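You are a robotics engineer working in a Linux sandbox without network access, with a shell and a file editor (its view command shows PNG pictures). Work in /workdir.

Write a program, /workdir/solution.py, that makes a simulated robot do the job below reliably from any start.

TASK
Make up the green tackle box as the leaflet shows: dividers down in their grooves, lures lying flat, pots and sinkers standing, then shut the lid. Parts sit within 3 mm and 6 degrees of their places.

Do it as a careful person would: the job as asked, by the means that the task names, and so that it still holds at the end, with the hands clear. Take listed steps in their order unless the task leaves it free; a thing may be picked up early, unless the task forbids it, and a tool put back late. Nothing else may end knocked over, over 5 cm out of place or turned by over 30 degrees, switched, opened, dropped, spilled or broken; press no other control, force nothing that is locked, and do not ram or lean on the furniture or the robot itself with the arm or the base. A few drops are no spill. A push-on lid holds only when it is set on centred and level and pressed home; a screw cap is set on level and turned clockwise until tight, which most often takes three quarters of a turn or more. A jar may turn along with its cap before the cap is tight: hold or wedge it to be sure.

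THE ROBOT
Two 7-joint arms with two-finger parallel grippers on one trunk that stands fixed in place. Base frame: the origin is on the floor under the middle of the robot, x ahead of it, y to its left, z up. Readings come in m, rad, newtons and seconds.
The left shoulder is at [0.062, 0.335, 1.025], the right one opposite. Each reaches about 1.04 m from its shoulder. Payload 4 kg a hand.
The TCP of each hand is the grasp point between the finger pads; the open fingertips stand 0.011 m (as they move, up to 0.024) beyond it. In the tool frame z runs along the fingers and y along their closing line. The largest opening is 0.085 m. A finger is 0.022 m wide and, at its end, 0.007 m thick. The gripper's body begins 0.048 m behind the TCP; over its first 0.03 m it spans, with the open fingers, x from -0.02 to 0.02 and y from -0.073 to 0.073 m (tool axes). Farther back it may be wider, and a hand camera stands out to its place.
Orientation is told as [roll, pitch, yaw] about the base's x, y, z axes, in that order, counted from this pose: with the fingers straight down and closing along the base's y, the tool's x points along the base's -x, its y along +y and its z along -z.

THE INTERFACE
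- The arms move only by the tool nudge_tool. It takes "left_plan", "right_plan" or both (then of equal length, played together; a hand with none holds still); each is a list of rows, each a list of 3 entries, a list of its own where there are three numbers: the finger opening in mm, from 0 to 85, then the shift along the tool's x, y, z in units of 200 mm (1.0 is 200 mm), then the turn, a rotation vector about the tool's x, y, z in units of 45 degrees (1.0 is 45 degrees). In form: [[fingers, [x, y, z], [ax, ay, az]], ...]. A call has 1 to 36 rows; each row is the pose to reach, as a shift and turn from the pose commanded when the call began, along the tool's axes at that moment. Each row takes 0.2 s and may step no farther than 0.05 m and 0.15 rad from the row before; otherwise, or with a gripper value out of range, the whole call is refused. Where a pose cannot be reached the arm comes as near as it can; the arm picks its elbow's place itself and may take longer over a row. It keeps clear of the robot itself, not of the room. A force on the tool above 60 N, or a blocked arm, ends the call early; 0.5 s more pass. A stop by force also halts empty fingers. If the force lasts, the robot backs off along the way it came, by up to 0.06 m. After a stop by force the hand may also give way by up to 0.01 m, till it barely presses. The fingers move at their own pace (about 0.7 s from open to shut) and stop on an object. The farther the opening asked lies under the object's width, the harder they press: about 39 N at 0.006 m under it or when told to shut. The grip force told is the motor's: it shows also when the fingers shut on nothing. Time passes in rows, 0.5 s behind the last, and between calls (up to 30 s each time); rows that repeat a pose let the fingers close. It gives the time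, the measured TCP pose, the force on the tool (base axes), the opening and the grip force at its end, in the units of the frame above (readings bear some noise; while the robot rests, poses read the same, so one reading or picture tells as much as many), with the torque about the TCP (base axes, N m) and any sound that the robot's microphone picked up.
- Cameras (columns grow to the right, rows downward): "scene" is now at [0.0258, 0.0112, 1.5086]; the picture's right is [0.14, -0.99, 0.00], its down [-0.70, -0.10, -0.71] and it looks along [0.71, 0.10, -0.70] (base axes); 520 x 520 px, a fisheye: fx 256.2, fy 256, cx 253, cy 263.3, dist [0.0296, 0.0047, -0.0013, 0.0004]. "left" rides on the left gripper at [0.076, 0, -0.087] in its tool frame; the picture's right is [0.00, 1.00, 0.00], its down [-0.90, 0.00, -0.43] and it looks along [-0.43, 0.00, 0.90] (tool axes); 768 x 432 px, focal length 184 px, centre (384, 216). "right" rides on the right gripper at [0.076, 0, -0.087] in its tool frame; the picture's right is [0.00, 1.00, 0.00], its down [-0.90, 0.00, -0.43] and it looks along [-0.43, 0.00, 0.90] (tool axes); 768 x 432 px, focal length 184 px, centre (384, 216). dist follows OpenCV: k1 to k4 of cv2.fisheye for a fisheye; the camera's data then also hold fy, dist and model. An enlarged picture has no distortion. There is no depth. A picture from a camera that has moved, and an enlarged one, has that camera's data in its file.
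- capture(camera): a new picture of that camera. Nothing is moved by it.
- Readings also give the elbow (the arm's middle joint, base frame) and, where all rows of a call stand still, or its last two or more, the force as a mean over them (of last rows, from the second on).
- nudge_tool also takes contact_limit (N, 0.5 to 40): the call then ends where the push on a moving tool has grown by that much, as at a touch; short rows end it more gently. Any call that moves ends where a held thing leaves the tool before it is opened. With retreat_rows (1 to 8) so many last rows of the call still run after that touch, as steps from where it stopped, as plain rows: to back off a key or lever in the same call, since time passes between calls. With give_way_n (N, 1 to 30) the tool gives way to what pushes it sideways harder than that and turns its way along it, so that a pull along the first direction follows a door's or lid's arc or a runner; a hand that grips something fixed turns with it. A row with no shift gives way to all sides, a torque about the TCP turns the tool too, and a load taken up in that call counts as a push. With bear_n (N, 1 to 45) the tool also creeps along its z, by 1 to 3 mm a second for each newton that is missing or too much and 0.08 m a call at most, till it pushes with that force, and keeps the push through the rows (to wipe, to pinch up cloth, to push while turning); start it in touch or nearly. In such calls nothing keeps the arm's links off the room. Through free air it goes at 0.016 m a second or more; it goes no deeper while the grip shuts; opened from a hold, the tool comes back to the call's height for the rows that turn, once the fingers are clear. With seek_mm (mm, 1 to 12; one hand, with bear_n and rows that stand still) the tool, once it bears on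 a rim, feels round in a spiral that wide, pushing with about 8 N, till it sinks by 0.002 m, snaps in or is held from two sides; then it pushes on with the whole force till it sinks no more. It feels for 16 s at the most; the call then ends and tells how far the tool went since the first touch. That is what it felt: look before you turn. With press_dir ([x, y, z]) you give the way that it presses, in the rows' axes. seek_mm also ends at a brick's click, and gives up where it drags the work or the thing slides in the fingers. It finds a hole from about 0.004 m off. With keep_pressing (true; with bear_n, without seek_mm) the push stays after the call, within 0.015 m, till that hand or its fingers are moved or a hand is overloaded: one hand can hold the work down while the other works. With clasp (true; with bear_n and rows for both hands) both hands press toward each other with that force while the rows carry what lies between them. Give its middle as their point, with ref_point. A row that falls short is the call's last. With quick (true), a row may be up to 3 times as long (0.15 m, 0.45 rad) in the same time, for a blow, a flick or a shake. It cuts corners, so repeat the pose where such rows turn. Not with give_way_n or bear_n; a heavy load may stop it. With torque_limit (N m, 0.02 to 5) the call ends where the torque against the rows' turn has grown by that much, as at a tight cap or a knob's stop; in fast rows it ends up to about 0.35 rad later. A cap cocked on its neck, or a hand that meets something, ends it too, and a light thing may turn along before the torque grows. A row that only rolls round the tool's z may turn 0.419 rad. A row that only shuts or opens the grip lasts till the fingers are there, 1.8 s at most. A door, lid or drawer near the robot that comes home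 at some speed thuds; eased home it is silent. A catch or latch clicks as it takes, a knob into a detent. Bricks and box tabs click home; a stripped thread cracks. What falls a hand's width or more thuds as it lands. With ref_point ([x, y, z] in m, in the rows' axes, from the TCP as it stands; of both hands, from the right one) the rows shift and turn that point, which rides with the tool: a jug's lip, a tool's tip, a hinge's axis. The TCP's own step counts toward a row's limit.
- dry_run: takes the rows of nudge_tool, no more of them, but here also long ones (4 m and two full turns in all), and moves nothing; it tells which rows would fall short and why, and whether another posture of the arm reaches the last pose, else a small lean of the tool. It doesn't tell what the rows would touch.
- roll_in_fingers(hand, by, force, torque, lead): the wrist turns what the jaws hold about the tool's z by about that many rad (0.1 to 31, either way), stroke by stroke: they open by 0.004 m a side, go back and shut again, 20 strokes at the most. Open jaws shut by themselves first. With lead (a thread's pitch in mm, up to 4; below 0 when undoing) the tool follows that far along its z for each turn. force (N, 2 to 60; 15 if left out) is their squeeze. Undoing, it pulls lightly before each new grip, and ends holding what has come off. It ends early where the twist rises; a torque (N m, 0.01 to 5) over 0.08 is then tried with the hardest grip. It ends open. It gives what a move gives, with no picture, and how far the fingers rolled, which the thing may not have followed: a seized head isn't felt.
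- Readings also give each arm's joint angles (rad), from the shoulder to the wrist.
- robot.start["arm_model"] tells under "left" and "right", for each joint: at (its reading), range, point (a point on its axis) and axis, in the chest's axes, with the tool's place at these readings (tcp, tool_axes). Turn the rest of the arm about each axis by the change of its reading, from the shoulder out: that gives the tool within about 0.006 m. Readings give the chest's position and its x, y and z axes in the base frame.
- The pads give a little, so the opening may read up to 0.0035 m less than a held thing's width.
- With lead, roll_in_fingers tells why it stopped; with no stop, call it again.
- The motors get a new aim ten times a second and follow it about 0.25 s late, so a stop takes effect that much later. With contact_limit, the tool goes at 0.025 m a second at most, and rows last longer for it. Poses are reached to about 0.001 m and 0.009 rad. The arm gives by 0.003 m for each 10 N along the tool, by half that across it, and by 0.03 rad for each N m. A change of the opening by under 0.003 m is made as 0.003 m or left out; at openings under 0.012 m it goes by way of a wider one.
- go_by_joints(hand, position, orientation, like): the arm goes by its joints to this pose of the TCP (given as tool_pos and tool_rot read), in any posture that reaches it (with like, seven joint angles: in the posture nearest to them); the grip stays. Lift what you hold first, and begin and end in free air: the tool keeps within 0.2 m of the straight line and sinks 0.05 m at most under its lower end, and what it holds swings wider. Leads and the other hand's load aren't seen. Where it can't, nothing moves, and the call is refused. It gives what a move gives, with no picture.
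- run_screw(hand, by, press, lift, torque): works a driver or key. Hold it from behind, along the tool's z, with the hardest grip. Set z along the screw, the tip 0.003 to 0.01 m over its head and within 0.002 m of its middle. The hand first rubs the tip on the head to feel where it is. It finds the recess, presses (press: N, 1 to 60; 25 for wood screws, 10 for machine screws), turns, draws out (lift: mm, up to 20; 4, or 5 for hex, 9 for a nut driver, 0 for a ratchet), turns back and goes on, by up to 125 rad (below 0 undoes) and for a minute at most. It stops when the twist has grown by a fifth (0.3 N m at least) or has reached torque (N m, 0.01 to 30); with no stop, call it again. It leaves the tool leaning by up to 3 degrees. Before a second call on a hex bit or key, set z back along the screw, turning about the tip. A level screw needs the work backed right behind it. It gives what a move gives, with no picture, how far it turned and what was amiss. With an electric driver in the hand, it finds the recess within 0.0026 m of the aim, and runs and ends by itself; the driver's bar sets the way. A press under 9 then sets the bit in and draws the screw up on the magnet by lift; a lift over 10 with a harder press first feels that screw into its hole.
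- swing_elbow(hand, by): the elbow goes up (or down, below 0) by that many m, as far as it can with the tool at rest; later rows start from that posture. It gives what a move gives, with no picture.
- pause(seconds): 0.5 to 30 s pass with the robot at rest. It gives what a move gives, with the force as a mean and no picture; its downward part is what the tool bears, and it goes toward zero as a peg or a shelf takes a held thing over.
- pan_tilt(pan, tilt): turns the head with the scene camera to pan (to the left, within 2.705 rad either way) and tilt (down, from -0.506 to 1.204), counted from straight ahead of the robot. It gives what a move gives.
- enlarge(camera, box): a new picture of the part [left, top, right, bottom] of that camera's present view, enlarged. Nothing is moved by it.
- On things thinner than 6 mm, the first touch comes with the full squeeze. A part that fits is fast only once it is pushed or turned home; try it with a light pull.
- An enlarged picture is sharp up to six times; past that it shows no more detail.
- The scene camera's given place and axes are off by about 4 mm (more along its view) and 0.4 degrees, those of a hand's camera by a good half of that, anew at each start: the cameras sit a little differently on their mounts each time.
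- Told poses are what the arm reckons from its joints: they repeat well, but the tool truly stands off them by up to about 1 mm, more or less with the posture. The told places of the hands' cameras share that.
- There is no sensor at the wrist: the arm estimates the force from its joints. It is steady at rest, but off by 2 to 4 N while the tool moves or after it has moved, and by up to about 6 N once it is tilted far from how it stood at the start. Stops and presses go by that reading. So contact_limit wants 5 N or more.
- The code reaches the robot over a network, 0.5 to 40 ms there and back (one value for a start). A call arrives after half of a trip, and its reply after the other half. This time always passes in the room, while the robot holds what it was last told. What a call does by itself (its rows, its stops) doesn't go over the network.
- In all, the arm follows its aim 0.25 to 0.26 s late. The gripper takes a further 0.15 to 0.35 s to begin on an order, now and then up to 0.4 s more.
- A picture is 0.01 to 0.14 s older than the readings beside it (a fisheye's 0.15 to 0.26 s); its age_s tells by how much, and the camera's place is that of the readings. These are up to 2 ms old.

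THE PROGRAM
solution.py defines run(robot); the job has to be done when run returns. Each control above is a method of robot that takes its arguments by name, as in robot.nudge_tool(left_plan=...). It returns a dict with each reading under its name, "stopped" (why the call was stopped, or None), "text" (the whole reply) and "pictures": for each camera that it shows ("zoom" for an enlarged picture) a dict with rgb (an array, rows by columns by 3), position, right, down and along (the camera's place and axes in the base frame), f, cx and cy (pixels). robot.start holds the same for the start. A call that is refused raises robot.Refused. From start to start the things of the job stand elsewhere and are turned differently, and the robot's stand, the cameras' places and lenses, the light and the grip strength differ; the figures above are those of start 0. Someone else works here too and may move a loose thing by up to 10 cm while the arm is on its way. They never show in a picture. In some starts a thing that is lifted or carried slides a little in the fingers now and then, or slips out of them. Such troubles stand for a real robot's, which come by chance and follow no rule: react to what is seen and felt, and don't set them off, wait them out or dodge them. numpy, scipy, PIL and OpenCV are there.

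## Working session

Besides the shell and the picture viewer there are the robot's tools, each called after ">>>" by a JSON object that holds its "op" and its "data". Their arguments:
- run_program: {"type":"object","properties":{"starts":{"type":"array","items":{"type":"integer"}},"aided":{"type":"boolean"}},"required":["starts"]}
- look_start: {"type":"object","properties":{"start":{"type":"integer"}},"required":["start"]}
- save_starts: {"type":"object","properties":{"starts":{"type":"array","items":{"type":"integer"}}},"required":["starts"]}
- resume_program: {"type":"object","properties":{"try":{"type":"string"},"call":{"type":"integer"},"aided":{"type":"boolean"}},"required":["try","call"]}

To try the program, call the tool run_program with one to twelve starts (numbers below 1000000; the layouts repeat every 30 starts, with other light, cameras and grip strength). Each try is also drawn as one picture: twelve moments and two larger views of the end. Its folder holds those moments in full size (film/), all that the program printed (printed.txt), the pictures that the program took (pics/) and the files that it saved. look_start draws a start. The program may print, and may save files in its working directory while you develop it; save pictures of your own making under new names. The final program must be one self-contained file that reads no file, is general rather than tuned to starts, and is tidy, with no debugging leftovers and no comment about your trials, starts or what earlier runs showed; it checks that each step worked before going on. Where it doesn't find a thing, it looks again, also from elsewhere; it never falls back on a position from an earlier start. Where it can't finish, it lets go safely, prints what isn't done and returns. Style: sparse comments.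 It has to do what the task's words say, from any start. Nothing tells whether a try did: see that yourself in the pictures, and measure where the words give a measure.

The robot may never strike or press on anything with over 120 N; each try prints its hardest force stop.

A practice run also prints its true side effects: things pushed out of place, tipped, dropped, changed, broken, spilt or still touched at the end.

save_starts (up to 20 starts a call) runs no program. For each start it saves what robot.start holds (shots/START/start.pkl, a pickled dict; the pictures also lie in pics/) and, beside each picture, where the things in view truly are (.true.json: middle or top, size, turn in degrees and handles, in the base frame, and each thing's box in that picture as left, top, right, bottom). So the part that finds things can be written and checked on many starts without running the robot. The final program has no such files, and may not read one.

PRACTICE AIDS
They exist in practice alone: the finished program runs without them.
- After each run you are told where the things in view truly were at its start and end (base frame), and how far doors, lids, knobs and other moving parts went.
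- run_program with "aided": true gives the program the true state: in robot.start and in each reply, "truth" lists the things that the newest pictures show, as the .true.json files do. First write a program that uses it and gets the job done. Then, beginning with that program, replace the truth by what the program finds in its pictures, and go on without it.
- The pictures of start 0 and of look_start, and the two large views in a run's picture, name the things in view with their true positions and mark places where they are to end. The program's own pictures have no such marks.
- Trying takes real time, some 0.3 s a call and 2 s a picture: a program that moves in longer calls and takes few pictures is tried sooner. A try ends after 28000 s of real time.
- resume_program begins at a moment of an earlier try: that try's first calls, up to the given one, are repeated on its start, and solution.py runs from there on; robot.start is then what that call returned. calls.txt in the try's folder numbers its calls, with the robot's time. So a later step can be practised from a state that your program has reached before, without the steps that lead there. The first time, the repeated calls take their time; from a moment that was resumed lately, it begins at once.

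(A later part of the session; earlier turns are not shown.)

```bash
cd /workdir; cat src/cc_find.py src/cd_stray.py src/d_rig.py
```

```text
# ---------------------------------------------------------------- finding things

def patches(mask, least, most):
    """Middle, long axis' heading and cells of each patch whose area lies between so many square mm."""
    labels, _ = ndimage.label(mask)
    found = []
    for number, window in enumerate(ndimage.find_objects(labels), 1):
        cells = np.argwhere(labels[window] == number) + [window[0].start, window[1].start]
        if least <= len(cells) * (Map.STEP / MM) ** 2 <= most:
            axis = np.linalg.eigh(np.cov(cells.T))[1][:, 1]
            found.append((cells.mean(0), np.arctan2(axis[1], axis[0]), cells))
    return found


def tidied(mask, close=0, opened=0):
    """The mask with gaps closed, then thin parts removed; sizes in mm."""
    mask = mask.astype(np.uint8)
    for operation, size in ((cv2.MORPH_CLOSE, close), (cv2.MORPH_OPEN, opened)):
        size = 2 * int(size * MM / Map.STEP / 2) + 1
        mask = cv2.morphologyEx(mask, operation, cv2.getStructuringElement(cv2.MORPH_ELLIPSE, (size, size)))
    return mask > 0


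class Colours:
    """Lightness, chroma and hue of a picture, told against the table's own grey."""

    def __init__(self, colours):
        self.light = colours.mean(2)
        red, yellow = colours[..., 0] - colours[..., 1:].mean(2), 0.866 * (colours[..., 1] - colours[..., 2])
        self.chroma, self.hue = np.hypot(red, yellow), np.arctan2(yellow, red) / DEG
        small = np.clip(128 + 100 * self.light[::2, ::2], 0, 255).astype(np.uint8)
        self.local = self.light - (cv2.resize(cv2.medianBlur(small, 25), self.light.shape[::-1]) - 128.0) / 100

    def coloured(self, low, high, least):
        return ((self.hue - low) % 360 < high - low) & (self.chroma > least)

    def evidence(self, kind):
        if kind is SINKER:
            return (self.local < -0.13) & (self.chroma < 0.25)
        if kind is POPPER:
            return (self.local > 0.2) & (self.chroma < 0.14) & (self.light > 0.25) | self.coloured(*RED.hue, 0.3)
        if kind is DIVIDER:
            return self.coloured(*kind.hue, 0.1) & (self.chroma < 0.45) & (self.light > 0.1)
        return self.coloured(*kind.hue, 0.2 if kind.round else 0.3)


class Scan(Map, Colours):
    """A map of the table top, on which what has been found is covered."""

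    def __init__(self, views):
        Map.__init__(self, views, TABLE, (0.12, -0.76), (1.0, 0.70))
        self.views, self.eye, self.free = views, views[0].eye, self.seen.copy()
        middle = self.seen & (np.abs(self.points[..., 0] - 0.52) < 0.13) & (np.abs(self.points[..., 1] + 0.05) < 0.45)
        Colours.__init__(self, self.log - np.median(self.log[middle], axis=0))

    def shadow(self, points, grow=0):
        """The cells that a convex body hides from the camera."""
        drop = np.maximum(self.eye[2] - points[:, 2:], 0.02)
        cells = self.index(self.eye + (points - self.eye) * (self.eye[2] - self.z) / drop)
        ring = cv2.convexHull(np.rint(cells[:, ::-1]).astype(np.int32))
        mask = cv2.fillConvexPoly(np.zeros(self.seen.shape, np.uint8), ring, 1)
        return cv2.polylines(mask, [ring], True, 1, 1 + int(2 * grow * MM / self.STEP)) > 0

    def cover(self, blocks, grow):
        for b in blocks:
            self.free &= ~self.shadow(b[:3] + (grid(*[(-1, 1)] * 3) * b[3:6]) @ b[6:15].reshape(3, 3).T, grow)

    def lifted(self, index, height):
        """The place of something that high which shows at this cell."""
        place = self.place(index)
        return place + (self.eye[:2] - place) * height / (self.eye[2] - self.z)

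    def best_view(self, place):
        return min(self.views, key=lambda v: np.abs(v.project(place) / v.rgb.shape[1::-1] - 0.5).max())

    def sights(self, T, shape):
        return [(self.best_view(T[:3, 3]), shape)]

    def table_edges(self):
        """The x of the table's front edge and the y of the wall at its left."""
        light = cv2.GaussianBlur(self.light, (0, 0), 1)
        (i0, j0), (i1, j1) = self.index([[0.47, -0.45], [0.62, 0.42]]).astype(int)
        ahead = np.quantile(light[4:i0, j0:j1] - light[:i0 - 4, j0:j1], 0.3, axis=1)
        beside = np.quantile(light[i0:i1, j1:], 0.3, axis=0)
        front = np.flatnonzero(ahead > 0.45 * ahead.max()).max(initial=0)
        wall = np.append(np.flatnonzero(beside > 0.2), len(beside))[0]
        return self.place((front + 2, j1 + wall))

    def cards(self):
        """Poses of the two leaflets that stand on the table, each at the middle of its foot."""
        light = cv2.GaussianBlur(self.light, (0, 0), 1)
        behind = np.roll(light, -3, 0)
        plain = (self.chroma < 0.14) & (light < 0.25) & (np.abs(self.local) < 0.25)
        foot = np.clip((behind - np.roll(light, 2, 0) - 0.03) / 0.1, 0, 1) * (behind > 0.03)
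        foot *= np.roll(ndimage.uniform_filter1d(plain.astype(np.float32), 16, axis=0), 12, 0) ** 2
        foot = np.where(self.seen, ndimage.maximum_filter1d(foot, 3, axis=0) * self.free, 0.3).astype(np.float32)
        foot[:int(self.index([0.55, 0])[0])] = 0
        width, slopes, scores = int(CARD_SIZE[0] * MM / self.STEP), np.arange(-0.24, 0.24, 0.008), []
        window = np.concatenate([np.full(40, -0.25 / 40), np.full(width, 1 / width), np.full(40, -0.25 / 40)])
        for slope in slopes:
            lean = np.float32([[1, 0, 0], [slope, 1, -slope * foot.shape[1] / 2]])
            level = cv2.warpAffine(foot, lean, foot.shape[::-1], flags=cv2.INTER_LINEAR | cv2.WARP_INVERSE_MAP)
            scores.append(cv2.filter2D(level, -1, window[None], borderType=cv2.BORDER_CONSTANT)[::2, ::4])
        scores, found = np.array(scores), []
        while len(found) < 2 and scores.max() > 0.25:
            k, row, column = np.array(np.unravel_index(scores.argmax(), scores.shape)) * [1, 2, 4]
            scores[:, :, max(0, (column - width) // 4):(column + width) // 4] = 0
            T = flat_pose(*self.place((row + slopes[k] * (column - foot.shape[1] / 2), column)), -np.arctan(slopes[k]))
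            found.append(fit(T, [(view, CARD_SHAPE) for view in self.views],
                             shifts(6 * MM, X) + shifts(40 * MM, T[:3, 1]) + turns(1.5 * DEG, Z))[0])
        return found

    def box(self, before):
        """Pose and lid angle of the box, looked for also where it was before; None for both if it isn't seen."""
        green, guesses, found = self.coloured(100, 150, 0.11) & self.free, [] if before is None else [before], []
        for gaps in (12, 36):
            for _, _, cells in patches(tidied(green, gaps, 30), 15000, 80000):
                middle, sides, angle = cv2.minAreaRect(cells.astype(np.float32))
                guesses += [flat_pose(*self.lifted(middle, 17 * MM), (angle + 90 * quarter) * DEG)
                            for quarter in ((0, 2) if sides[0] > sides[1] else (1, 3))]
        for T in guesses:
            T, quality = fit(T, [(view, BOX_SHAPE) for view in self.views], shifts(22 * MM, X, Y) + turns(9 * DEG, Z))
            opened, seen = find_lid(T, self.views, np.array([3, 95, 107, 119, 131, 143]) * DEG)
            found.append((quality + seen, T, opened))
        quality, T, opened = max(found, key=lambda f: f[0], default=(0, None, None))
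        return (T, opened) if quality > 0.6 else (None, None)

    def rack(self):
        """The rack's pose, or None."""
        wood = tidied(self.coloured(5, 65, 0.15) & self.free, 12, 16)
        found = [(None, 0.3)]
        for middle, heading, cells in patches(wood, 4000, 20000):
            T = flat_pose(*self.lifted(middle, 12 * MM), heading)
            found.append(fit(T, self.sights(T, RACK_SHAPE), shifts(25 * MM, T[:3, 0]) + shifts(12 * MM, T[:3, 1])
                             + turns(8 * DEG, Z)))
        return max(found, key=lambda f: f[1])[0]

    def things(self, kind, count, doubts=()):
        """The likeliest things of a kind; each is then covered, so that it isn't found twice."""
        marked = self.evidence(kind) & self.free
        least, most, opened = {"divider": (600, 2600, 9), "lure": (200, 2600, 5), "pot": (50, 1300, 2.5),
                               "sinker": (50, 900, 5)}[kind.form]
        found = []
        for middle, heading, cells in patches(tidied(marked, 5, opened), least, most) if count else ():
            poses = [] if kind is DIVIDER else [flat_pose(*self.lifted(middle, kind.height * 0.6), heading + a)
                                                 for a in ((0,) if kind.round else (0, np.pi))]
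            if kind.fallen is not None:
                poses += [flat_pose(*self.lifted(middle, kind.width / 2 * MM), heading + a * DEG) @ kind.fallen
                          for a in (range(0, 360, 90) if kind.round else (90,))]
            tried = []
            for T in poses:
                thing = Thing(kind, T)
                thing.T, thing.quality = refit(thing, [self.best_view(thing.place)], 12 * MM, 25 * DEG)
                inside = self.shadow(apply(thing.T, kind.shape[0][0]))
                overlap = (marked & inside).sum() / max((inside & self.free).sum(), 0.4 * inside.sum(), len(cells))
                thing.quality *= min(1, 0.35 + overlap) * (1 if thing.upright or not kind.round else 0.85)
                tried.append(thing)
            found.append(max(tried, key=lambda thing: thing.quality))
        kept = []
        for thing in sorted(found, key=lambda thing: -thing.quality):
            others = [other.place for other in kept] + [place for sort, place in doubts if sort is kind]
            if len(kept) < count and thing.quality > 0.25 and all(np.linalg.norm(thing.place - p) > 0.02 for p in others):
                kept.append(thing)
                self.free &= ~self.shadow(apply(thing.T, kind.cloud), 5)
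        return kept


def refit(thing, views, reach, spin, blockers=(), rise=0):
    """Fits a thing that rests on something level; where that fits badly, from starts all round as well."""
    kind, T = thing.kind, thing.T
    across = unit(T[:3, 1] * [1, 1, 0] + 1e-6 * Y)
    sights = [(view, kind.shape) for view in views]

    def attempt(T, along):
        moves = shifts(along, np.cross(across, Z)) + shifts(min(reach, 0.01), across) + (shifts(rise, Z) if rise else [])
        return fit(T, sights, moves + ([] if kind.round and thing.upright else turns(spin, Z)), blockers)

    found = [attempt(T, min(reach, 0.01))]
    if reach > 0.015 and found[0][1] < 0.72:
        found += [attempt(shifted(T, way * distance), 7 * MM) for distance, step in ((0.5 * reach, 60), (0.9 * reach, 36))
                  for way in spun(pose(), step)[:, :3, 0]]
    T, quality = max(found, key=lambda f: f[1])
    if kind.form == "lure" and reach > 0.01 and quality < 0.72:
        found += [attempt(start, 0.028) for start in spun(T, 180)]
    return max(found, key=lambda f: f[1])


def share_in_view(thing, views, blockers):
    seen, whole = (sum(len(outline(thing.T, thing.kind.shape, view, b)[0]) for view in views) for b in (blockers, ()))
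    return seen / max(whole, 1)


def find_roll(lure, view):
    """How far a lure is rolled about its length, told by its eye; None if the eye doesn't show."""
    kind, rolls = lure.kind, np.arange(-70, 70, 0.5) * DEG
    eye = lathe([(0.5, 0), (2.05, 0)]) + [0.355 * np.ptp(kind.cloud[:, 0]), 0.7 * MM, 0.41 * kind.height]
    eyes = eye + np.outer(np.arange(-4.5, 4.6, 0.25), X)[:, None] * MM
    pixels = view.project(apply(lure.T, eyes @ turn(-np.outer(rolls, X))[:, None] + kind.middle))
    colours = view.sample(pixels.reshape(-1, len(eye), 2)) @ np.float32([0.6, 0.6, -0.2])
    pupil, ring = colours[:, :36], colours[:, 36:]
    score = (ring.mean(1) - ring.std(1) - pupil.mean(1) - pupil.std(1)).reshape(len(rolls), -1).max(1)
    weight = np.maximum(score - 0.75 * score.max(), 0) * (np.abs(rolls - rolls[score.argmax()]) < 8 * DEG)
    return np.average(rolls, weights=weight) if score.max() > 0.2 else None


def find_lid(box, views, angles):
    """The lid's angle, and the share of its outline seen there."""
    T, quality = max((fit(lid_pose(box, angle), [(view, LID_SHAPE) for view in views],
                          turns(7 * DEG, box[:3, 0]) + shifts(MM, X, Y)) for angle in angles), key=lambda f: f[1])
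    local = inverse(box) @ T
    return np.arctan2(local[1, 2], local[1, 1]), quality


# ---------------------------------------------------------------- finding what has fallen

class Sight(Colours):
    """A hand's view at half size, with the depth of everything that is known to be in it."""

    def __init__(self, view, world):
        self.view, log = view, view.log[::2, ::2]
        pixels = grid(*map(np.arange, log.shape[:2]))[:, ::-1].reshape(log.shape[:2] + (2,)) * 2
        self.rays = np.dstack([(pixels - view.centre) / view.f, np.ones(log.shape[:2])]) @ view.camera[:3, :3].T
        table = self.render(world.floors()[:1])
        box = self.render(np.vstack([placed(world.box, BOX_BODY), world.rack_body()]))
        covers = [placed(thing.T, thing.kind.body) for thing in world.things()] + [view.blockers]
        covers += [placed(lid_pose(world.box, world.lid), LID_OPAQUE)] + [placed(card, CARD_BODY[0]) for card in world.cards]
        cover = self.render(np.vstack(covers))
        self.depth = np.minimum(np.minimum(table, box), cover)
        self.on_table, self.in_box = np.isfinite(table) & (table <= self.depth), np.isfinite(box) & (box <= self.depth)
        self.covered = ndimage.binary_dilation(~self.on_table & ~self.in_box, iterations=2)
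        bare = self.on_table & ~self.covered & np.isinf(self.render(placed(lid_pose(world.box, world.lid), LID_BODY)))
        super().__init__(log - np.median(log[bare if bare.sum() > 200 else ~self.covered], axis=0))

    def render(self, blocks):
        depth = np.full(self.rays.shape[:2], np.inf)
        for b in blocks:
            ends = b[:3] + (grid(*[(-1, 1)] * 3) * (b[3:6] + b[15])) @ b[6:15].reshape(3, 3).T
            pixels = np.clip(self.view.project(ends) / 2, 0, 1000).astype(int)
            window = np.s_[pixels[:, 1].min():pixels[:, 1].max() + 2, pixels[:, 0].min():pixels[:, 0].max() + 2]
            rays = self.rays[window]
            depth[window] = np.minimum(depth[window], depths(self.view.eye, rays.reshape(-1, 3), b[None]).reshape(rays.shape[:2]))
        return depth

    def cells(self, points):
        """Row and column of each point, and whether nothing known hides it."""
        pixels = self.view.project(points)
        column, row = np.moveaxis(np.clip(np.rint(pixels / 2), 0, np.array(self.depth.shape[::-1]) - 1).astype(int), -1, 0)
        depth = (points - self.view.eye) @ self.view.camera[:3, 2]
        return (row, column), self.view.inside(pixels) & (depth < self.depth[row, column] + 1.5 * MM) & ~self.covered[row, column]


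def locate(kind, views, place, world):
    return None


# ---------------------------------------------------------------- the robot

class Trouble(Exception):
    """A step didn't go as planned."""


def finger_lines(opening):
    """Sharp edges of both fingers, in the tool's frame."""
    lines = np.array([[(11, 1.6, -33), (11, 1.6, -6)], [(11, 6.7, -32), (11, 6.7, -14)],
                      [(-11, 0.1, -28), (-11, 0.1, -7)], [(7.5, 9.2, -6.7), (7.5, 11, -6.7)],
                      [(11, 0.6, -3), (11, 6, -3)]]) + [0, opening / 2, tip_depth(opening)]
    return [(line * [1, s, 1] * MM, ANY) for s in (-1, 1) for line in lines]


class Rig:
    """Moves the arms and takes pictures."""

    def __init__(self, robot):
        self.robot, self.now = robot, robot.start
        self.chains = {hand: Chain(robot.start, hand) for hand in HANDS}
        self.asked = {hand: min(85.0, self.width(hand)) for hand in HANDS}
        self.mounts = {hand: inverse(self.tool(hand)) @ View(robot.start["pictures"][hand]).camera for hand in HANDS}
        self.head = None

    def tool(self, hand):
        return pose(self.now[hand + "_tool_pos"],
                    Rotation.from_euler("xyz", self.now[hand + "_tool_rot"]).as_matrix() @ DOWN)

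    def joints(self, hand):
        return np.array(self.now[hand + "_joint angles"])

    def width(self, hand):
        return self.now[hand + "_width"] / MM

    def follow(self, hand, poses, touch=None):
        """One row for each pose; tells whether it ended at a touch of so many newtons."""
        steps = inverse(self.tool(hand)) @ np.array(poses)
        rows = [[float(self.asked[hand]), (step[:3, 3] / 0.2).tolist(),
                 (Rotation.from_matrix(step[:3, :3]).as_rotvec() / (45 * DEG)).tolist()] for step in steps]
        try:
            self.now = self.robot.nudge_tool(**{hand + "_plan": rows}, **({"contact_limit": touch} if touch else {}))
        except self.robot.Refused as refusal:
            raise Trouble(str(refusal))
        stopped = self.now["stopped"]
        if stopped and not (touch and "as was asked" in stopped):
            raise Trouble(stopped)
        return bool(stopped)

    def slide(self, hand, T, stride=0.02, touch=None):
        start = self.tool(hand)
        way, spin = T[:3, 3] - start[:3, 3], Rotation.from_matrix(T[:3, :3] @ start[:3, :3].T).as_rotvec()
        rows = int(min(36, 1 + max(np.linalg.norm(way) / stride, np.linalg.norm(spin) / 0.12)))
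        return self.follow(hand, [pose(start[:3, 3] + way * s, turn(spin * s) @ start[:3, :3])
                                  for s in np.arange(1, rows + 1) / rows], touch)

    def nudge(self, hand, by, stride=0.02, touch=None):
        return self.slide(hand, shifted(self.tool(hand), by), stride, touch)

    def approach(self, hand, T, stride=0.02):
        if self.slide(hand, T, stride, touch=10):
            raise Trouble("something is in the fingers' way")

    def settle(self, hand, T, within=0.3 * MM):
        """Goes to T and works off what friction in the joints leaves over."""
        for _ in range(5):
            miss = apply(self.tool(hand), Z * 0.024) - apply(T, Z * 0.024)
            if np.linalg.norm(miss * [1, 1, 0.5]) < within and apart(self.tool(hand), T)[1] < 0.5 * DEG:
                return
            self.approach(hand, T)
        if apart(self.tool(hand), T)[0] > 2 * MM:
            raise Trouble("the arm falls short")

    def grip(self, hand, opening):
        self.asked[hand] = min(opening, 85)
        self.follow(hand, [self.tool(hand)])
        return self.width(hand)

    def swing(self, hand, q, halvings=3):
        T = self.chains[hand].forward(q)[0][0]
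        try:
            self.now = self.robot.go_by_joints(
                hand=hand, position=T[:3, 3].tolist(), like=q.tolist(),
                orientation=Rotation.from_matrix(T[:3, :3] @ DOWN).as_euler("xyz").tolist())
        except self.robot.Refused as refusal:
            if not halvings:
                raise Trouble(str(refusal))
            for stop in ((self.joints(hand) + q) / 2, q):
                self.swing(hand, stop, halvings - 1)
        if self.now["stopped"]:
            raise Trouble(self.now["stopped"])

    def look(self, hand, points):
        """The hand camera's picture of the part of its view that holds the points."""
        camera = self.tool(hand) @ self.mounts[hand]
        local = apply(inverse(camera), points)
        size = np.array([768, 432])
        pixels = np.clip(size / 2 + 183.5 * local[:, :2] / np.maximum(local[:, 2:], 0.01), 0, size)
        half = size * np.clip((np.ptp(pixels, axis=0) / size).max() / 2, 1 / 12, 0.49)
        middle = np.clip((pixels.min(0) + pixels.max(0)) / 2, half, size - half)
        reply = self.robot.enlarge(camera=hand, box=np.rint([middle - half, middle + half]).astype(int).ravel().tolist())
        return View(reply["pictures"]["zoom"], camera, placed(self.tool(hand), gripper(self.width(hand))))

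    def calibrate(self, hand):
        """Finds how the hand's camera sits on its mount, from where it sees the fingers."""
        sights, mount = [], self.mounts[hand]
        for opening in (85, 20):
            width = self.grip(hand, opening)
            view = self.look(hand, apply(self.tool(hand), corners((-11, 11), (-width / 2 - 22, width / 2 + 22), (-20, 30))))
            view.camera, view.blockers = mount, view.blockers[:0]
            sights.append((view, finger_lines(width)))
        moves = shifts(7 * MM, mount[:3, 0], mount[:3, 1]) + shifts(12 * MM, mount[:3, 2])
        T, _ = fit(pose(), sights, moves)
        T, quality = fit(T, sights, [move / 5 for move in moves] + turns(0.1 * DEG, X, Y) + turns(0.4 * DEG, Z))
        if quality > 0.5:
            self.mounts[hand] = inverse(T) @ mount
        return quality > 0.5

    def overlook(self, place, half):
        """The scene camera's picture of what lies round a place."""
        if self.head is None:
            self.now = self.robot.pan_tilt(pan=0.0, tilt=0.9)
            self.head = self.robot.capture(camera="scene")["pictures"]["scene"]
        head = self.head
        x, y, z = (np.dot(place - head["position"], head[k]) for k in ("right", "down", "along"))
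        angle = np.arctan2(np.hypot(x, y), z)
        middle = [head["cx"], head["cy"]] + unit(np.array([x, y])) * head["f"] * angle * (1 + head["dist"][0] * angle ** 2)
        box = np.clip(np.rint([middle - half, middle + half]), 0, len(head["rgb"]))
        return View(self.robot.enlarge(camera="scene", box=box.astype(int).ravel().tolist())["pictures"]["zoom"])
```

```bash
cd /workdir; cat src/e_plan.py
```

```text
# ---------------------------------------------------------------- planning

SINKER_DROP, LID_OPENING = 6.3 * MM, 24
FLIP = pose(rot=turn(X * np.pi))


class World:
    """What stands where. Packed parts are kept by their place in the leaflet, in the box's frame."""

    def __init__(self):
        self.front = self.wall = self.box = self.lid = self.rack = None
        self.cards, self.loose, self.packed = [], [], {}

    def floors(self):
        table = block((self.front / MM, self.back() / MM), (-1200, self.wall / MM), (TABLE / MM - 40, TABLE / MM))
        return np.vstack([table, placed(self.box, BOX_BODY[0])])

    def back(self):
        return max([self.front + 0.63] + [card[0, 3] + 0.17 for card in self.cards])

    def room(self):
        wall, back = self.wall / MM, self.back() / MM
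        return np.vstack([block((-500, 1500), (wall, wall + 300), (0, 2500), 8),
                          block((back, back + 300), (-1500, 1500), (0, 2500), 12),
                          block((-150, 147), (-600, 600), (0, 900), 8), block((-60, 70), (-60, 60), (0, 1600), 20)]
                         + [placed(card, CARD_BODY) for card in self.cards])

    def part(self, slot):
        return Thing(LEAFLET[slot][0], self.box @ self.packed[slot], sure=True)

    def things(self, without=None):
        return [thing for thing in self.loose + [self.part(slot) for slot in self.packed]
                if without is None or thing.kind is not without.kind or apart(thing.T, without.T)[0] > MM]

    def rack_body(self):
        return RACK_BODY[:0] if self.rack is None else placed(self.rack, RACK_BODY)

    def parts(self, without=None):
        return np.vstack([placed(self.box, BOX_BODY[1:]), self.rack_body()]
                         + [placed(thing.T, thing.kind.body) for thing in self.things(without)])

    def obstacles(self, without=None):
        return np.vstack([self.room(), self.parts(without), placed(lid_pose(self.box, self.lid), LID_BODY)])

    def blocks(self):
        return np.vstack([self.floors(), self.obstacles()])

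    def screens(self, without=None):
        """The blocks that can't be seen through."""
        return np.vstack([self.parts(without), placed(lid_pose(self.box, self.lid), LID_OPAQUE)])

    def off_box(self, place):
        """How far outside the box's outline a place lies."""
        return (np.abs(apply(inverse(self.box), place))[:2] - [0.123, 0.0605]).max()

    def racked(self, thing):
        return (thing.kind is DIVIDER and thing.upright and self.rack is not None
                and (np.abs(apply(inverse(self.rack), thing.place)[:2]) < [0.1, 0.02]).all())

    def move_box(self, T):
        for thing in self.loose:
            if self.off_box(thing.place) < 0:
                thing.T = T @ inverse(self.box) @ thing.T
        self.box = T

    def seat(self, slot):
        _, row, number = LEAFLET[slot]
        return self.box @ pose(np.array([groove(number), row * ROW, FLOOR]) * MM)

    def missing(self):
        return Counter(kind for kind, _, _ in LEAFLET) - Counter(thing.kind for thing in self.things())

    def due(self):
        return [slot for slot in range(len(LEAFLET)) if slot not in self.packed]

    def strays(self):
        return [thing for thing in self.loose if self.off_box(thing.place) < 3 * MM]

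    def seated(self, thing, within, askew):
        """The free slot in whose seat a thing sits, or None."""
        for slot in self.due():
            local = inverse(self.seat(slot)) @ thing.T
            if LEAFLET[slot][0] is thing.kind and np.linalg.norm(local[:3, 3]) < within and thing.upright:
                if thing.kind.round or abs(local[1, 0]) < askew:
                    return slot

    def unpack(self, slot):
        self.loose.append(self.part(slot))
        del self.packed[slot]
        return self.loose[-1]

    def releases(self, slot):
        """The poses in which a part may be let go at its seat."""
        kind = LEAFLET[slot][0]
        return spun(shifted(self.seat(slot), Z * SINKER_DROP * (kind is SINKER)), 5 if kind.form == "pot" else 180)


class Hold:
    """A way to hold a part: a point of it lies at pad (across, up from the tip); all in mm."""

    def __init__(self, point, rot, width, pad=(0, 0), price=0.0):
        self.width, self.price = width, price
        self.tool = pose((np.array(point) - rot @ [pad[0], 0, tip_depth(width) - pad[1]]) * MM, rot)


def pitched(pitch, heading=0, roll=0):
    return turn(Z * heading * DEG) @ turn(X * roll * DEG) @ turn(Y * pitch * DEG) @ DOWN


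PITCHES = (0, 12, -12, 25, -25, 40, -40)


def packing_holds(kind):
    """The holds that leave the fingers room at the part's seat."""
    def corner(pitch):
        return -11 * np.clip(pitch / 45, -1, 1), 0

    if kind is DIVIDER:
        return [Hold((0, 0, 29.5), pitched(pitch, 90), 2.5, (0, bite - abs(pitch) / 15), price)
                for pitch in PITCHES for bite, price in ((13, 0), (6, 3))]
    if kind is SINKER:
        return [Hold((0, 0, 13.5), pitched(45), 14, corner(45))]
    if kind.round:
        return [Hold((0, 0, z - abs(pitch) / 30), pitched(pitch), 28, corner(pitch), price)
                for pitch in PITCHES for z, price in ((19, 0), (22.5, 4))]
    return [Hold((12 * (kind is not CRANK), 0, 4.5), pitched(pitch, heading), kind.width, corner(pitch))
            for pitch in PITCHES for heading in (0, 180)]


def all_holds(kind):
    """Every sound pinch on a part, from all sides and with any part of the pads."""
    across, ends, faces = np.eye(3), turn(X * 90 * DEG), turn(Z * 90 * DEG)
    if kind is DIVIDER:
        pinches = [((0, y, z), faces, 2.5, abs(y) / 30) for y in (0, -18, 18) for z in (8, 21.5)]
        pinches += [((0, 0, z), across, 55, 0.5) for z in (5.5, 14.75, 24)]
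        pinches += [((0, y, 14.75), ends, 29.5, 0.5 + abs(y) / 30) for y in (0, -15, 15)]
    elif kind is SINKER:
        pinches = [((0, 0, 7), across, 16, 0), ((0, 0, 13), across, 14.5, 1), ((0, 0, 11), ends, 22, 2)]
    elif kind.round:
        pinches = [((0, 0, z), across, 27.5, price) for z, price in ((13, 0), (22, 0.3), (24, 2), (4, 1.5))]
        pinches += [((x, 0, 13), ends, 26, 0.5 - x / 5) for x in (0, -9)]
    else:
        pinches = [((x, 0, kind.height / 2 / MM), turn(Z * yaw * DEG) @ turn(X * roll * DEG), kind.width,
                    abs(yaw) / 12 + abs(roll) / 10 + abs(x - 10) / 10)
                   for x in (10, 0) for yaw in (0, 25, -25) for roll in (0, 15, -15)]
    pads = [((0, 9), 0), ((0, 5), 0.2), ((0, 2), 0.8), ((7, 4), 0.6), ((-7, 4), 0.6), ((9.5, 1.5), 1.5), ((-9.5, 1.5), 1.5)]
    return [Hold(point, frame @ turn(Y * angle * DEG) @ DOWN @ turn(Z * flip), width, pad, price + extra)
            for point, frame, width, price in pinches for angle in range(0, 360, 15) for flip in (0, np.pi)
            for pad, extra in pads[:2 if width < 3 else None]]


def fingertips(point, headings):
    """Shut fingers, set down on a point."""
    return [Hold(point, pitched(pitch, heading), 0, (-11 * np.sign(pitch), 0)) for pitch in PITCHES for heading in headings]


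def wall_holds():
    return [Hold((groove(number), -57.5, RIM), pitched(pitch, heading), 7, (0, 7))
            for number in (1.5, 3.5, 4.5, 6.5, 8.5) for pitch in (0, 25, -25) for heading in (0, 180)]


def lid_path(box, opened, along, flip, pitch, lean):
    """Tool poses that straddle the lid's edge: the far finger tips it over, the near one lets it down."""
    path = []
    for angle in [*np.linspace(opened / DEG + 4, 84, 9), *np.linspace(68, 15 - 0.36 * lean, 13)]:
        leaning = turn(X * np.interp(angle, [20, 70], [lean, 0]) * DEG)
        rot = leaning @ turn(Y * pitch * DEG) @ turn(Z * flip * DEG) @ DOWN
        edge = apply(lid_pose(pose(), angle * DEG), np.array([along, 1 - LID_LENGTH, 1]) * MM)
        aside = leaning @ Y * (-10.5 if angle > 75 else 10.5)
        path.append(pose(edge + (aside - rot[:, 2] * (tip_depth(LID_OPENING) - np.interp(angle, [10, 60], [7, 12]))) * MM, rot))
    return box @ np.array(path)


# How a hand meets a part at pose T: with that opening, from the posture q, which lies at lift above it.
Stance = namedtuple("Stance", "price hand hold T opening lift q")
Move = namedtuple("Move", "price thing pick put")


def cheapest(options):
    return min(filter(None, options), key=lambda option: option.price, default=None)


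def lean_price(tools):
    lean = np.arccos(np.clip(-tools[..., 2, 2], -1, 1)) / DEG
    return np.where(lean < 62, (lean / 42) ** 2, np.inf)


class Planner:
    SWIVELS = np.array([0, 0.35, -0.35, 0.7, -0.7, 1.1, -1.1])

    def __init__(self, rig, world):
        self.rig, self.world = rig, world

    def other_arm(self, hand, parked=False):
        other = HANDS[hand == "left"]
        T, links = self.rig.chains[other].links(PARKED if parked else self.rig.joints(other))
        return np.vstack([links[0], placed(T[0], block((-70, 70), (-70, 70), (-240, 25), 25))])

    def postures(self, hand, paths, fixed):
        """For each path of tool poses, the price and the first posture of the arm's best way along it."""
        chain, count = self.rig.chains[hand], len(self.SWIVELS)
        swivel, q, first = np.tile(self.SWIVELS, len(paths)), None, None
        price, fixed = 0.4 * np.abs(swivel), np.vstack([fixed, self.world.floors(), self.other_arm(hand, parked=True)])
        for T in np.repeat(paths, count, axis=0).transpose(1, 0, 2, 3):
            before = q
            q, sound = chain.solve(T, swivel, q)
            first = q if first is None else first
            gap = clearance(chain.links(q)[1], fixed)
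            sound &= (gap > 0) & (np.abs(q[:, 6]) < 2.85) & (np.abs(q[:, 5]) > 0.25) & (q[:, 3] > 0.3)
            if before is not None:
                sound &= np.abs(q - before).max(1) < 1
            strain = 6 * np.maximum(0, 0.75 - q[:, 3]) + 2 * np.maximum(0, 0.6 - np.abs(q[:, 5])) + 0.05 * q[:, 6] ** 2
            price += np.where(sound, strain + 60 * (0.03 - gap), np.inf) / paths.shape[1]
        best = price.reshape(-1, count).argmin(1) + count * np.arange(len(paths))
        return price[best], first[best]

    def stances(self, hold, poses, margins, fixed, body=None, slanted=False):
        """Each hand's best stance at one of the poses, the fingers open by one of the margins (mm)."""
        poses = poses[np.isfinite(lean_price(poses @ hold.tool))]
        shut = placed(poses @ hold.tool, gripper(hold.width))
        room = clearance(shut, self.world.floors()) if len(poses) else np.zeros(0)
        if (room > -MM).any():
            poses, room = (a[(room > -MM) & (clearance(shut, fixed) > 0.2 * MM)] for a in (poses, room))
        if not (room > -MM).any():
            return {}
        tools = poses @ hold.tool
        lifts, price = np.tile(0.07 * Z, (len(poses), 1)), lean_price(tools) + np.maximum(0, 1 - room / MM)
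        if slanted:
            lifts, price = np.vstack([lifts, -0.11 * tools[:, :3, 2]]), np.append(price, price + 1)
            poses, tools = np.tile(poses, (2, 1, 1)), np.tile(tools, (2, 1, 1))
        paths = np.repeat(tools[:, None], 6, axis=1)
        paths[..., :3, 3] += lifts[:, None] * np.array([1, 0.7, 0.45, 0.25, 0.1, 0])[:, None]
        gaps = np.array([clearance(placed(paths, gripper(min(85, hold.width + margin))).reshape(len(paths), -1, 16), fixed)
                         for margin in margins])
        tight = np.where(gaps > 0.2 * MM, 3 / (1 + np.abs(gaps) / MM) - 20 * gaps + 0.7 * np.arange(len(margins))[:, None], np.inf)
        price += tight.min(0)
        if body is not None:
            load = placed(paths[:, :3] @ inverse(hold.tool), body).reshape(len(paths), -1, 16)
            price[clearance(load, fixed) < -1.5 * MM] = np.inf
        free, found = np.flatnonzero(np.isfinite(price)), {}
        for hand in HANDS if len(free) else ():
            strain, q = self.postures(hand, paths[free][:, [0, -1]], fixed)
            best = (strain + price[free]).argmin()
            k = free[best]
            if np.isfinite(strain[best]):
                found[hand] = Stance(strain[best] + price[k], hand, hold, poses[k],
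                                     min(85, hold.width + margins[tight[:, k].argmin()]), lifts[k], q[best])
        return found

    def puts(self, kind, hold, targets, fixed):
        boxed = self.world.off_box(targets[0, :3, 3]) < 0
        margin = {"divider": 6.5, "sinker": 4}.get(kind.form, 2) if boxed else 9
        return self.stances(hold, targets, (margin,), fixed, kind.body)

    def move(self, thing, choices, holds):
        """The cheapest stances in which one hand takes a thing and puts it down, or None.

        Each choice is a stack of poses to put it in; a later one counts only if the earlier ones fail.
        """
        kind, fixed, picks = thing.kind, self.world.obstacles(thing), {}
        poses = spun(thing.T, 15 if kind.round else 180 if kind is DIVIDER else 360)
        first = np.array([hold.price + lean_price(poses @ hold.tool).min() for hold in holds])
        for targets in choices:
            bounds = first + [lean_price(targets @ hold.tool).min() for hold in holds]
            best, least = None, np.inf
            for k in np.argsort(bounds, kind="stable"):
                if bounds[k] >= least - (1.5 if len(holds) > 100 else 0):
                    break
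                if k not in picks:
                    picks[k] = self.stances(holds[k], poses, (17, 9, 4), fixed, kind.body, slanted=True)
                puts = self.puts(kind, holds[k], targets, fixed) if picks[k] else {}
                for hand in (hand for hand in puts if hand in picks[k]):
                    price = holds[k].price + picks[k][hand].price + puts[hand].price
                    if price < least:
                        best, least = Move(price, thing, picks[k][hand], puts[hand]), price
            if best:
                return best

    def fits(self, thing, stance):
        """Whether the fingers still have room where the thing has turned out to be."""
        path = np.array([shifted(thing.T @ stance.hold.tool, share * stance.lift) for share in (0, 0.15, 0.35)])
        return clearance(placed(path, gripper(stance.opening)), self.world.obstacles(thing)).min() > 0

    def pack(self, thing, slot):
        return self.move(thing, [self.world.releases(slot)], packing_holds(thing.kind)) if thing.upright else None

    def relay(self, thing):
        """A move that stands a thing in the open, or at least lays it there; or None."""
        return self.move(thing, self.rests(thing), all_holds(thing.kind))

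    def reaches(self, slot):
        kind, fixed = LEAFLET[slot][0], self.world.obstacles()
        return any(self.puts(kind, hold, self.world.releases(slot), fixed) for hold in packing_holds(kind))

    def rests(self, thing):
        """Stacks of poses at clear places of the table, the handiest first: standing, then lying."""
        spots = grid(np.arange(self.world.front + 0.09, 0.66, 0.03), np.arange(-0.4, 0.37, 0.04), [TABLE + 0.02])
        gap = clearance(rods(spots, spots + 0.15 * Z, 0)[:, None], self.world.obstacles(thing), 0.11)
        price = np.linalg.norm(spots[:, :2] - [0.47, 0], axis=1) - 5 * gap + 0.5 * np.linalg.norm(spots - thing.place, axis=1)
        kind, kept = thing.kind, []
        for k in np.argsort(price):
            if gap[k] > 0.045 and all(np.linalg.norm(spots[k] - spot) > 0.1 for spot in kept):
                kept.append(spots[k])
        ways = [pose()] + [pose(kind.middle) @ FLIP @ pose(-kind.middle)] * (not kind.round)
        return [np.vstack([spun(flat_pose(*spot[:2]), 30) @ rest @ way for way in ways])
                for rest in (pose(), kind.fallen) if rest is not None for spot in kept[:4]]

    def touch(self, T, holds, margin, without=None):
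        """The best stance at something that isn't to be lifted, or None."""
        fixed = self.world.obstacles(without)
        return cheapest([stance for hold in holds for stance in self.stances(hold, T[None], (margin,), fixed).values()])

    def box_places(self, toward):
        """Free places to draw the box to: the near ones first, and of those the most in the given direction."""
        world = self.world
        others = np.vstack([world.room(), world.rack_body()] + [
            placed(thing.T, thing.kind.body) for thing in world.loose if world.off_box(thing.place) > 0])
        body = np.vstack([BOX_OUTSIDE, placed(lid_pose(pose(), world.lid), LID_BODY)])
        now = clearance(placed(world.box[None], body), others)[0]
        for distance in (0.044, 0.075):
            for way in sorted(spun(pose(), 30)[:, :3, 0], key=lambda way: -way @ toward):
                path = np.array([shifted(world.box, way * distance * share) for share in (0.3, 0.65, 1)])
                on_table = apply(path[-1], corners((-123, 123), (-61, 61), 0))[:, 0].min() > world.front
                if way @ toward > 0 and on_table and clearance(placed(path, body), others).min() > min(now, 4 * MM):
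                    yield path[-1]

    def lid_way(self):
        """The hand, its first posture and the style of the best way to shut the lid; or None."""
        world, found = self.world, []
        styles = list(itertools.product((-60, 60), (0, 180), (0, 20, -20), (25, 0)))
        paths = np.array([lid_path(world.box, world.lid, *style)[[0, 0, 8, 14, 21]] for style in styles])
        paths[:, 0, 2, 3] += 0.05
        price = np.array([(pitch / 20) ** 2 + (lean == 0) for _, _, pitch, lean in styles])
        price[clearance(placed(paths, gripper(LID_OPENING)).reshape(len(paths), -1, 16), world.room()) < 0] = np.inf
        for hand in HANDS:
            strain, q = self.postures(hand, paths, world.room())
            found += zip(strain + price, [hand] * len(q), q, styles)
        least, *way = min(found, key=lambda f: f[0])
        return way if np.isfinite(least) else None

    def lookout(self, place, distance):
        """A hand, and postures in which its camera sees a place from all round, if there are any."""
        fixed, found = self.world.blocks(), []
        lid = placed(lid_pose(self.world.box, self.world.lid), LID_BODY)
        ways = [pitched(0)] + [pitched(lean, heading) for lean in (17, 34, 50) for heading in range(0, 360, 30)]
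        tools = np.array([spun(pose(place - rot[:, 2] * (distance + more), rot), 30) for more in (0, 0.04, 0.09) for rot in ways])
        blind = [np.mean([hidden(eye, place[None], lid) for eye in (ring @ self.rig.mounts["left"])[::2, :3, 3]]) for ring in tools]
        gap = clearance(placed(tools, gripper(85)).reshape(len(tools), -1, 16), fixed)
        price = 3 * lean_price(tools[:, 0]) + 6 * np.array(blind) + 25 * np.linalg.norm(tools[:, 0, :3, 3] - place, axis=1)
        free = np.flatnonzero(gap > 0.012)
        for hand, roll in itertools.product(HANDS, (0, 6)) if len(free) else ():
            strain, q = self.postures(hand, tools[free][:, [roll]], fixed)
            best = (strain + price[free]).argmin()
            found.append((strain[best] + price[free[best]], hand, q[best]))
        price, hand, q = min(found, key=lambda f: f[0], default=(np.inf, None, None))
        return (hand, [np.append(q[:6], roll) for roll in (-2.3, -0.77, 0.77, 2.3)]) if np.isfinite(price) else (None, [])

    def route(self, hand, goal, load):
        """Postures that lead to the goal without touching anything; load is in the tool's frame."""
        chain, start = self.rig.chains[hand], self.rig.joints(hand)
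        fixed = np.vstack([self.world.blocks(), self.other_arm(hand)])
        body = np.vstack([gripper(self.rig.width(hand)), *load])

        def gap(a, b):
            T, links = chain.links(np.linspace(a, b, 2 + int(np.abs(a - b)[:6].max() / 0.03 + abs(a - b)[6] / 0.15)))
            return clearance(np.concatenate([links, placed(T, body)], 1), fixed).min()

        def detours(q):
            T = chain.forward(q)[0][0]
            backed, sound = chain.solve(shifted(T, -0.09 * T[:3, 2])[None], q[2], q[None])
            return [q, *backed[sound], *(q + np.outer([0.15, 0.35], [0, -1, 0, 0, 0, 0, 0])),
                    np.concatenate([q[:1] - 0.5 * q[2], PARKED[1:6], q[6:]])]

        def length(path):
            return sum(np.abs(b - a).max() + 0.5 for a, b in itertools.pairwise(path) if a is not b)

        paths = sorted(([start, a, b, goal] for a in detours(start) for b in detours(goal)), key=length)
        ends, best = (gap(start, start), gap(goal, goal)), (-np.inf, None)
        for path in paths:
            needed = np.minimum([ends[0], min(ends) if path[1] is start or path[2] is goal else 1, ends[1]], 0.025) - 3 * MM
            spare = min(gap(a, b) - least for (a, b), least in zip(itertools.pairwise(path), needed))
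            best = max(best, (spare, path), key=lambda f: f[0])
            if spare >= 0:
                break
        if best[0] < -0.015:
            raise Trouble("no free way for the arm")
        return [b for a, b in itertools.pairwise(best[1]) if a is not b]
```

```bash
cd /workdir; sed -n 1,300p src/f_job.py
```

```text
# ---------------------------------------------------------------- looking about

class Stuck(Exception):
    """The job can't be taken any further."""


class Scout:
    """Moves the hand that is at work about the table, and keeps the world up to date."""

    def __init__(self, robot):
        self.rig, self.world = Rig(robot), World()
        self.planner = Planner(self.rig, self.world)
        self.hand, self.held, self.exit = "left", None, None
        self.doubts, self.hints, self.tries = [], [], Counter()
        self.box_in_doubt = False

    def tool(self):
        return self.rig.tool(self.hand)

    def load(self):
        return [placed(self.held.T, self.held.kind.body)] if self.held else []

    def travel(self, hand, goal):
        if hand != self.hand:
            self.park()
            self.hand = hand
        if np.abs(goal - self.rig.joints(hand)).max() > 0.01:
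            for q in [goal] if self.world.box is None else self.planner.route(hand, goal, self.load()):
                self.rig.swing(hand, q)

    def park(self):
        self.travel(self.hand, np.append(PARKED[:6], np.clip(self.rig.joints(self.hand)[6], -1.6, 1.6)))

    def scan(self, camera):
        """A map of the table by the head's camera, or by that of a hand held high over it."""
        tiles = [(np.array([x, y, TABLE]), half) for x, half in ((0.38, 64), (0.72, 56)) for y in (0.36, 0, -0.36)]
        if camera == "scene":
            return Scan([self.rig.overlook(place, half) for place, half in tiles])
        above = pose((0.42, 0.17 if camera == "left" else -0.17, 1.17), DOWN)
        self.travel(camera, self.rig.chains[camera].solve(above[None], 0.0)[0][0])
        scan = Scan([self.rig.look(camera, place + corners((-200, 200), (-210, 210), 0)) for place, _ in tiles])
        scan.cover(scan.views[0].blockers[:10], 3)
        return scan

    def survey(self):
        self.park()
        for camera in ("scene",) + HANDS:
            if self.take_stock(self.scan(camera)) and self.world.rack is not None:
                return
        if self.world.box is None:
            raise Trouble("the box is not in sight")

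    def take_stock(self, scan):
        world = self.world
        if world.front is None:
            world.front, world.wall = scan.table_edges()
        scan.free &= (scan.points[..., 0] > world.front) & (scan.points[..., 1] < world.wall - 0.01)
        world.cards = world.cards or scan.cards()
        scan.free &= scan.points[..., 0] < world.back()
        for card in world.cards:
            scan.cover(placed(card, CARD_BODY), 3)
        box, lid = scan.box(world.box)
        if box is None:
            return False
        if world.box is None:
            world.box, world.lid = box, lid
        if np.any(np.array(apart(box, world.box)) > [0.011, 2.5 * DEG]) or abs(lid - world.lid) > 15 * DEG:
            world.move_box(box)
            world.lid, self.box_in_doubt = lid, bool(world.packed)
        scan.cover(placed(box, BOX_OUTSIDE), 3)
        scan.cover(placed(lid_pose(box, lid), LID_OPAQUE), 2)
        rack = scan.rack()
        if rack is not None and (world.rack is None or apart(rack, world.rack)[0] > 0.03):
            world.loose = [thing for thing in world.loose if not world.racked(thing)]
            world.rack = rack
            world.loose += [Thing(DIVIDER, rack @ slot) for slot in RACK_SLOTS]
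        if world.rack is not None:
            scan.cover(placed(world.rack, block((-98, 98), (-28, 28), (0, 36))), 3)
        world.loose = [thing for thing in world.loose if thing.sure or world.racked(thing)]
        for thing in world.loose:
            scan.cover(placed(thing.T, thing.kind.body), 9)
        for kind in KINDS:
            world.loose += scan.things(kind, world.missing()[kind], self.doubts)
        return True

    def see(self, thing, reach, spin):
        """Measures a loose thing with the hand's camera; forgets it if it isn't there."""
        world, view = self.world, self.rig.look(self.hand, thing.around(reach + 6 * MM))
        T, thing.quality = refit(thing, [view], reach, spin, [world.screens(thing)])
        if thing.quality < (0.3 if thing.kind.form == "lure" else 0.4):
            world.loose.remove(thing)
            self.doubts.append((thing.kind, thing.place))
            self.suspect(thing.place)
            raise Trouble(f"the {thing.kind.name} isn't where it was")
        if not thing.sure:
            error = T[:3, 3] - thing.T[:3, 3]
            if world.racked(thing):
                world.rack = shifted(world.rack, error)
            for other in world.loose:
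                if not other.sure and (world.racked(other) if world.racked(thing) else apart(other.T, T)[0] < 0.1):
                    other.T = shifted(other.T, error)
        thing.T, thing.sure = T, True
        return view

    def see_roll(self, lure, reach, spin):
        """How far a lure is rolled off its flat. Where its eye doesn't show, that is far."""
        view = self.see(lure, reach, spin)
        roll = find_roll(lure, view)
        roll = -28 * DEG if roll is None else np.clip(roll, -28 * DEG, 28 * DEG)
        lure.rolled = not -11 * DEG < roll < 7 * DEG
        return roll

    def see_box(self, reach, views=None):
        world = self.world
        views = views or [self.rig.look(self.hand, apply(world.box, corners((-130, 130), (-68, 68), RIM)))]
        T, quality = fit(world.box, [(view, BOX_SHAPE) for view in views],
                         shifts(reach, X, Y) + shifts(2 * MM, Z) + turns(6 * reach, Z),
                         [placed(self.tool(), blocks) for blocks in self.load()])
        if quality < 0.35 or abs(T[2, 3] - TABLE) > 5 * MM:
            raise Trouble("the box isn't where it was")
        world.move_box(T)

    def see_lid(self, angles):
        world = self.world
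        view = self.rig.look(self.hand, np.vstack([apply(lid_pose(world.box, angle), corners((-130, 130), (-135, 0), 0))
                                                   for angle in angles]))
        angle, quality = find_lid(world.box, [view], angles)
        if quality > 0.25:
            world.lid = angle

    def suspect(self, place):
        """Notes a place where something may have come to lie."""
        self.hints.append(np.append(place[:2], TABLE + 0.01))
        self.box_in_doubt |= self.world.off_box(place) < 0.08

    def look_round(self, place, region):
        """Pictures of a region from four sides."""
        hand, postures = self.planner.lookout(place, 0.1)
        views = []
        for q in postures[::-1] if hand and self.rig.joints(hand)[6] > 0 else postures:
            self.travel(hand, q)
            if self.rig.asked[hand] < 85:
                self.rig.grip(hand, 85)
            views.append(self.rig.look(hand, region))
        return views

    def pick_out(self, views, place):
        """Adds what is missing, as far as the pictures show it."""
        for kind, count in self.world.missing().items():
            for _ in range(count):
                thing = locate(kind, views, place, self.world)
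                if thing is None:
                    break
                self.world.loose.append(thing)

    def search(self, place):
        views = self.look_round(place, place + corners((-120, 120), (-120, 120), 0))
        if views:
            self.pick_out(views, place)

    def inspect(self):
        """Checks every part in the box, and finds what has strayed into it."""
        world = self.world
        middle = apply(world.box, 0.02 * Z)
        views = self.look_round(middle, apply(world.box, corners((-150, 150), (-90, 90), (0, RIM))))
        if not views:
            raise Stuck("the box is out of reach")
        self.see_box(14 * MM, views)
        world.loose = [thing for thing in world.loose if thing not in world.strays()]
        self.pick_out(views, middle)
        for slot in list(world.packed):
            part = world.unpack(slot)
            screens = [world.screens(part)]
            T, part.quality = refit(part, views, 5 * MM, 6 * DEG, screens, 4 * MM * (part.kind is DIVIDER))
            if part.quality > (0.3 if part.kind.form == "lure" else 0.45):
                part.T = T
            elif share_in_view(part, views, screens) > 0.3:
                world.loose.remove(part)
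        self.pick_out(views, middle)
        for thing in world.strays():
            self.book(thing)
        self.box_in_doubt = False

    def book(self, thing):
        """Counts a thing as packed if it sits in a seat; after several tries a near miss has to do."""
        slot = self.world.seated(thing, 2.3 * MM, 4.5 * DEG)
        near = self.world.seated(thing, 6 * MM, 8 * DEG)
        slot = near if self.tries["pack", near] >= 5 else slot
        if slot is not None and not thing.rolled:
            self.world.loose.remove(thing)
            self.world.packed[slot] = inverse(self.world.box) @ thing.T


# ---------------------------------------------------------------- handling things

class Handler(Scout):
    """Takes things and puts them down, rolls lures flat, draws the box and shuts it."""

    def __init__(self, robot):
        super().__init__(robot)
        self.hold, self.drawn = None, np.zeros(3)

    def enter(self, stance):
        self.travel(stance.hand, stance.q)
        self.exit = self.tool()[:3, 3], unit(stance.lift)

    def leave(self):
        if self.exit:
            (place, way), self.exit = self.exit, None
            left = (place - self.tool()[:3, 3]) @ way
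            for length, stride in ((min(left, 0.025), 0.008), (left - 0.025, 0.02)):
                if length > MM:
                    self.rig.nudge(self.hand, length * way, stride)

    def pinch(self, T, stance):
        """Goes in from close by and shuts the fingers on what is at T."""
        rig, hand, hold = self.rig, self.hand, stance.hold
        rig.settle(hand, shifted(T @ hold.tool, 0.3 * stance.lift), 0.6 * MM)
        rig.approach(hand, T @ hold.tool, 0.008)
        rig.settle(hand, T @ hold.tool, 0.5 * MM)
        if not max(hold.width - 4.2, 1.2) < rig.grip(hand, max(0, hold.width - 5.5)) < hold.width + 4:
            rig.grip(hand, stance.opening)
            raise Trouble("the fingers didn't get the hold they were after")

    def take(self, thing, stance):
        """Lifts a thing, unless the close look calls for another plan."""
        thing.T = stance.T
        self.enter(stance)
        self.rig.grip(self.hand, stance.opening)
        self.see(thing, 14 * MM, 15 * DEG)
        if not self.planner.fits(thing, stance):
            return self.count("look", thing.kind, 12)
        self.rig.approach(self.hand, shifted(thing.T @ stance.hold.tool, 0.35 * stance.lift))
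        self.see(thing, 3 * MM, 3 * DEG)
        thing.sure = False
        self.pinch(thing.T, stance)
        self.world.loose.remove(thing)
        self.held, self.hold = Thing(thing.kind, inverse(self.tool()) @ thing.T), stance.hold
        self.first_sight = self.see_held()
        self.leave()

    def count(self, what, which, most):
        self.tries[what, which] += 1
        if self.tries[what, which] > most:
            raise Stuck(f"too many tries to {what}")

    def see_held(self):
        """The held thing's pose in the hand, as far as a slide between the pads shows."""
        tool, held = self.tool(), self.held
        seen = Thing(held.kind, tool @ held.T)
        view = self.rig.look(self.hand, seen.around(8 * MM))
        closing, pads = tool[:3, 1], apply(tool, Z * (tip_depth(self.hold.width) - 4) * MM)
        swing = np.concatenate([np.cross(closing, seen.T[:3, 3] - pads), closing]) * 10 * DEG
        T, quality = fit(seen.T, [(view, held.kind.shape)],
                         shifts(5 * MM, unit(np.cross(closing, seen.place - view.eye))) + shifts(0.7 * MM, closing) + [swing])
        return Thing(held.kind, inverse(tool) @ T, quality)

    def holding(self):
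        return self.held is not None and self.rig.width(self.hand) > self.rig.asked[self.hand] + 1.2

    def put(self, stance):
        rig, world, hand, held = self.rig, self.world, self.hand, self.held
        boxed, local = world.off_box(stance.T[:3, 3]) < 0, inverse(world.box) @ stance.T
        drop = SINKER_DROP * (boxed and held.kind is SINKER)

        def goal(above):
            return shifted(world.box @ local if boxed else stance.T, above * Z) @ inverse(held.T)

        self.enter(stance)
        if boxed:
            self.see_box(14 * MM)
            rig.approach(hand, goal(0.037 - drop))
            self.see_box(2 * MM)
            self.last_sight = self.see_held()
        rig.settle(hand, goal(0.035 - drop if boxed else 0.016))
        touched = rig.slide(hand, goal(-0.5 * MM if boxed else -3 * MM), 0.008, touch=7)
        short = self.tool()[2, 3] - goal(0)[2, 3]
        if touched and short > (0.02 if held.kind is DIVIDER and boxed else 0.008):
            self.box_in_doubt |= boxed
            raise Trouble(f"something is in the {held.kind.name}'s way")
        self.box_in_doubt |= boxed and short > 2 * MM
        if not self.holding():
            raise Trouble(f"the {held.kind.name} has slipped")
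        thing = Thing(held.kind, goal(-drop) @ held.T, sure=True)
        if thing.T[2, 2] < -0.99:
            thing.T = thing.T @ pose(held.kind.middle) @ FLIP @ pose(-held.kind.middle)
        self.held = None
        world.loose.append(thing)
        rig.grip(hand, stance.opening)
        self.leave()
        if boxed:
            self.see_box(3 * MM)
        (self.see_roll if thing.kind.form == "lure" else self.see)(thing, (6 if boxed else 12) * MM, 12 * DEG)
        self.book(thing)

    def carry(self, move):
        self.take(move.thing, move.pick)
        if self.held:
```

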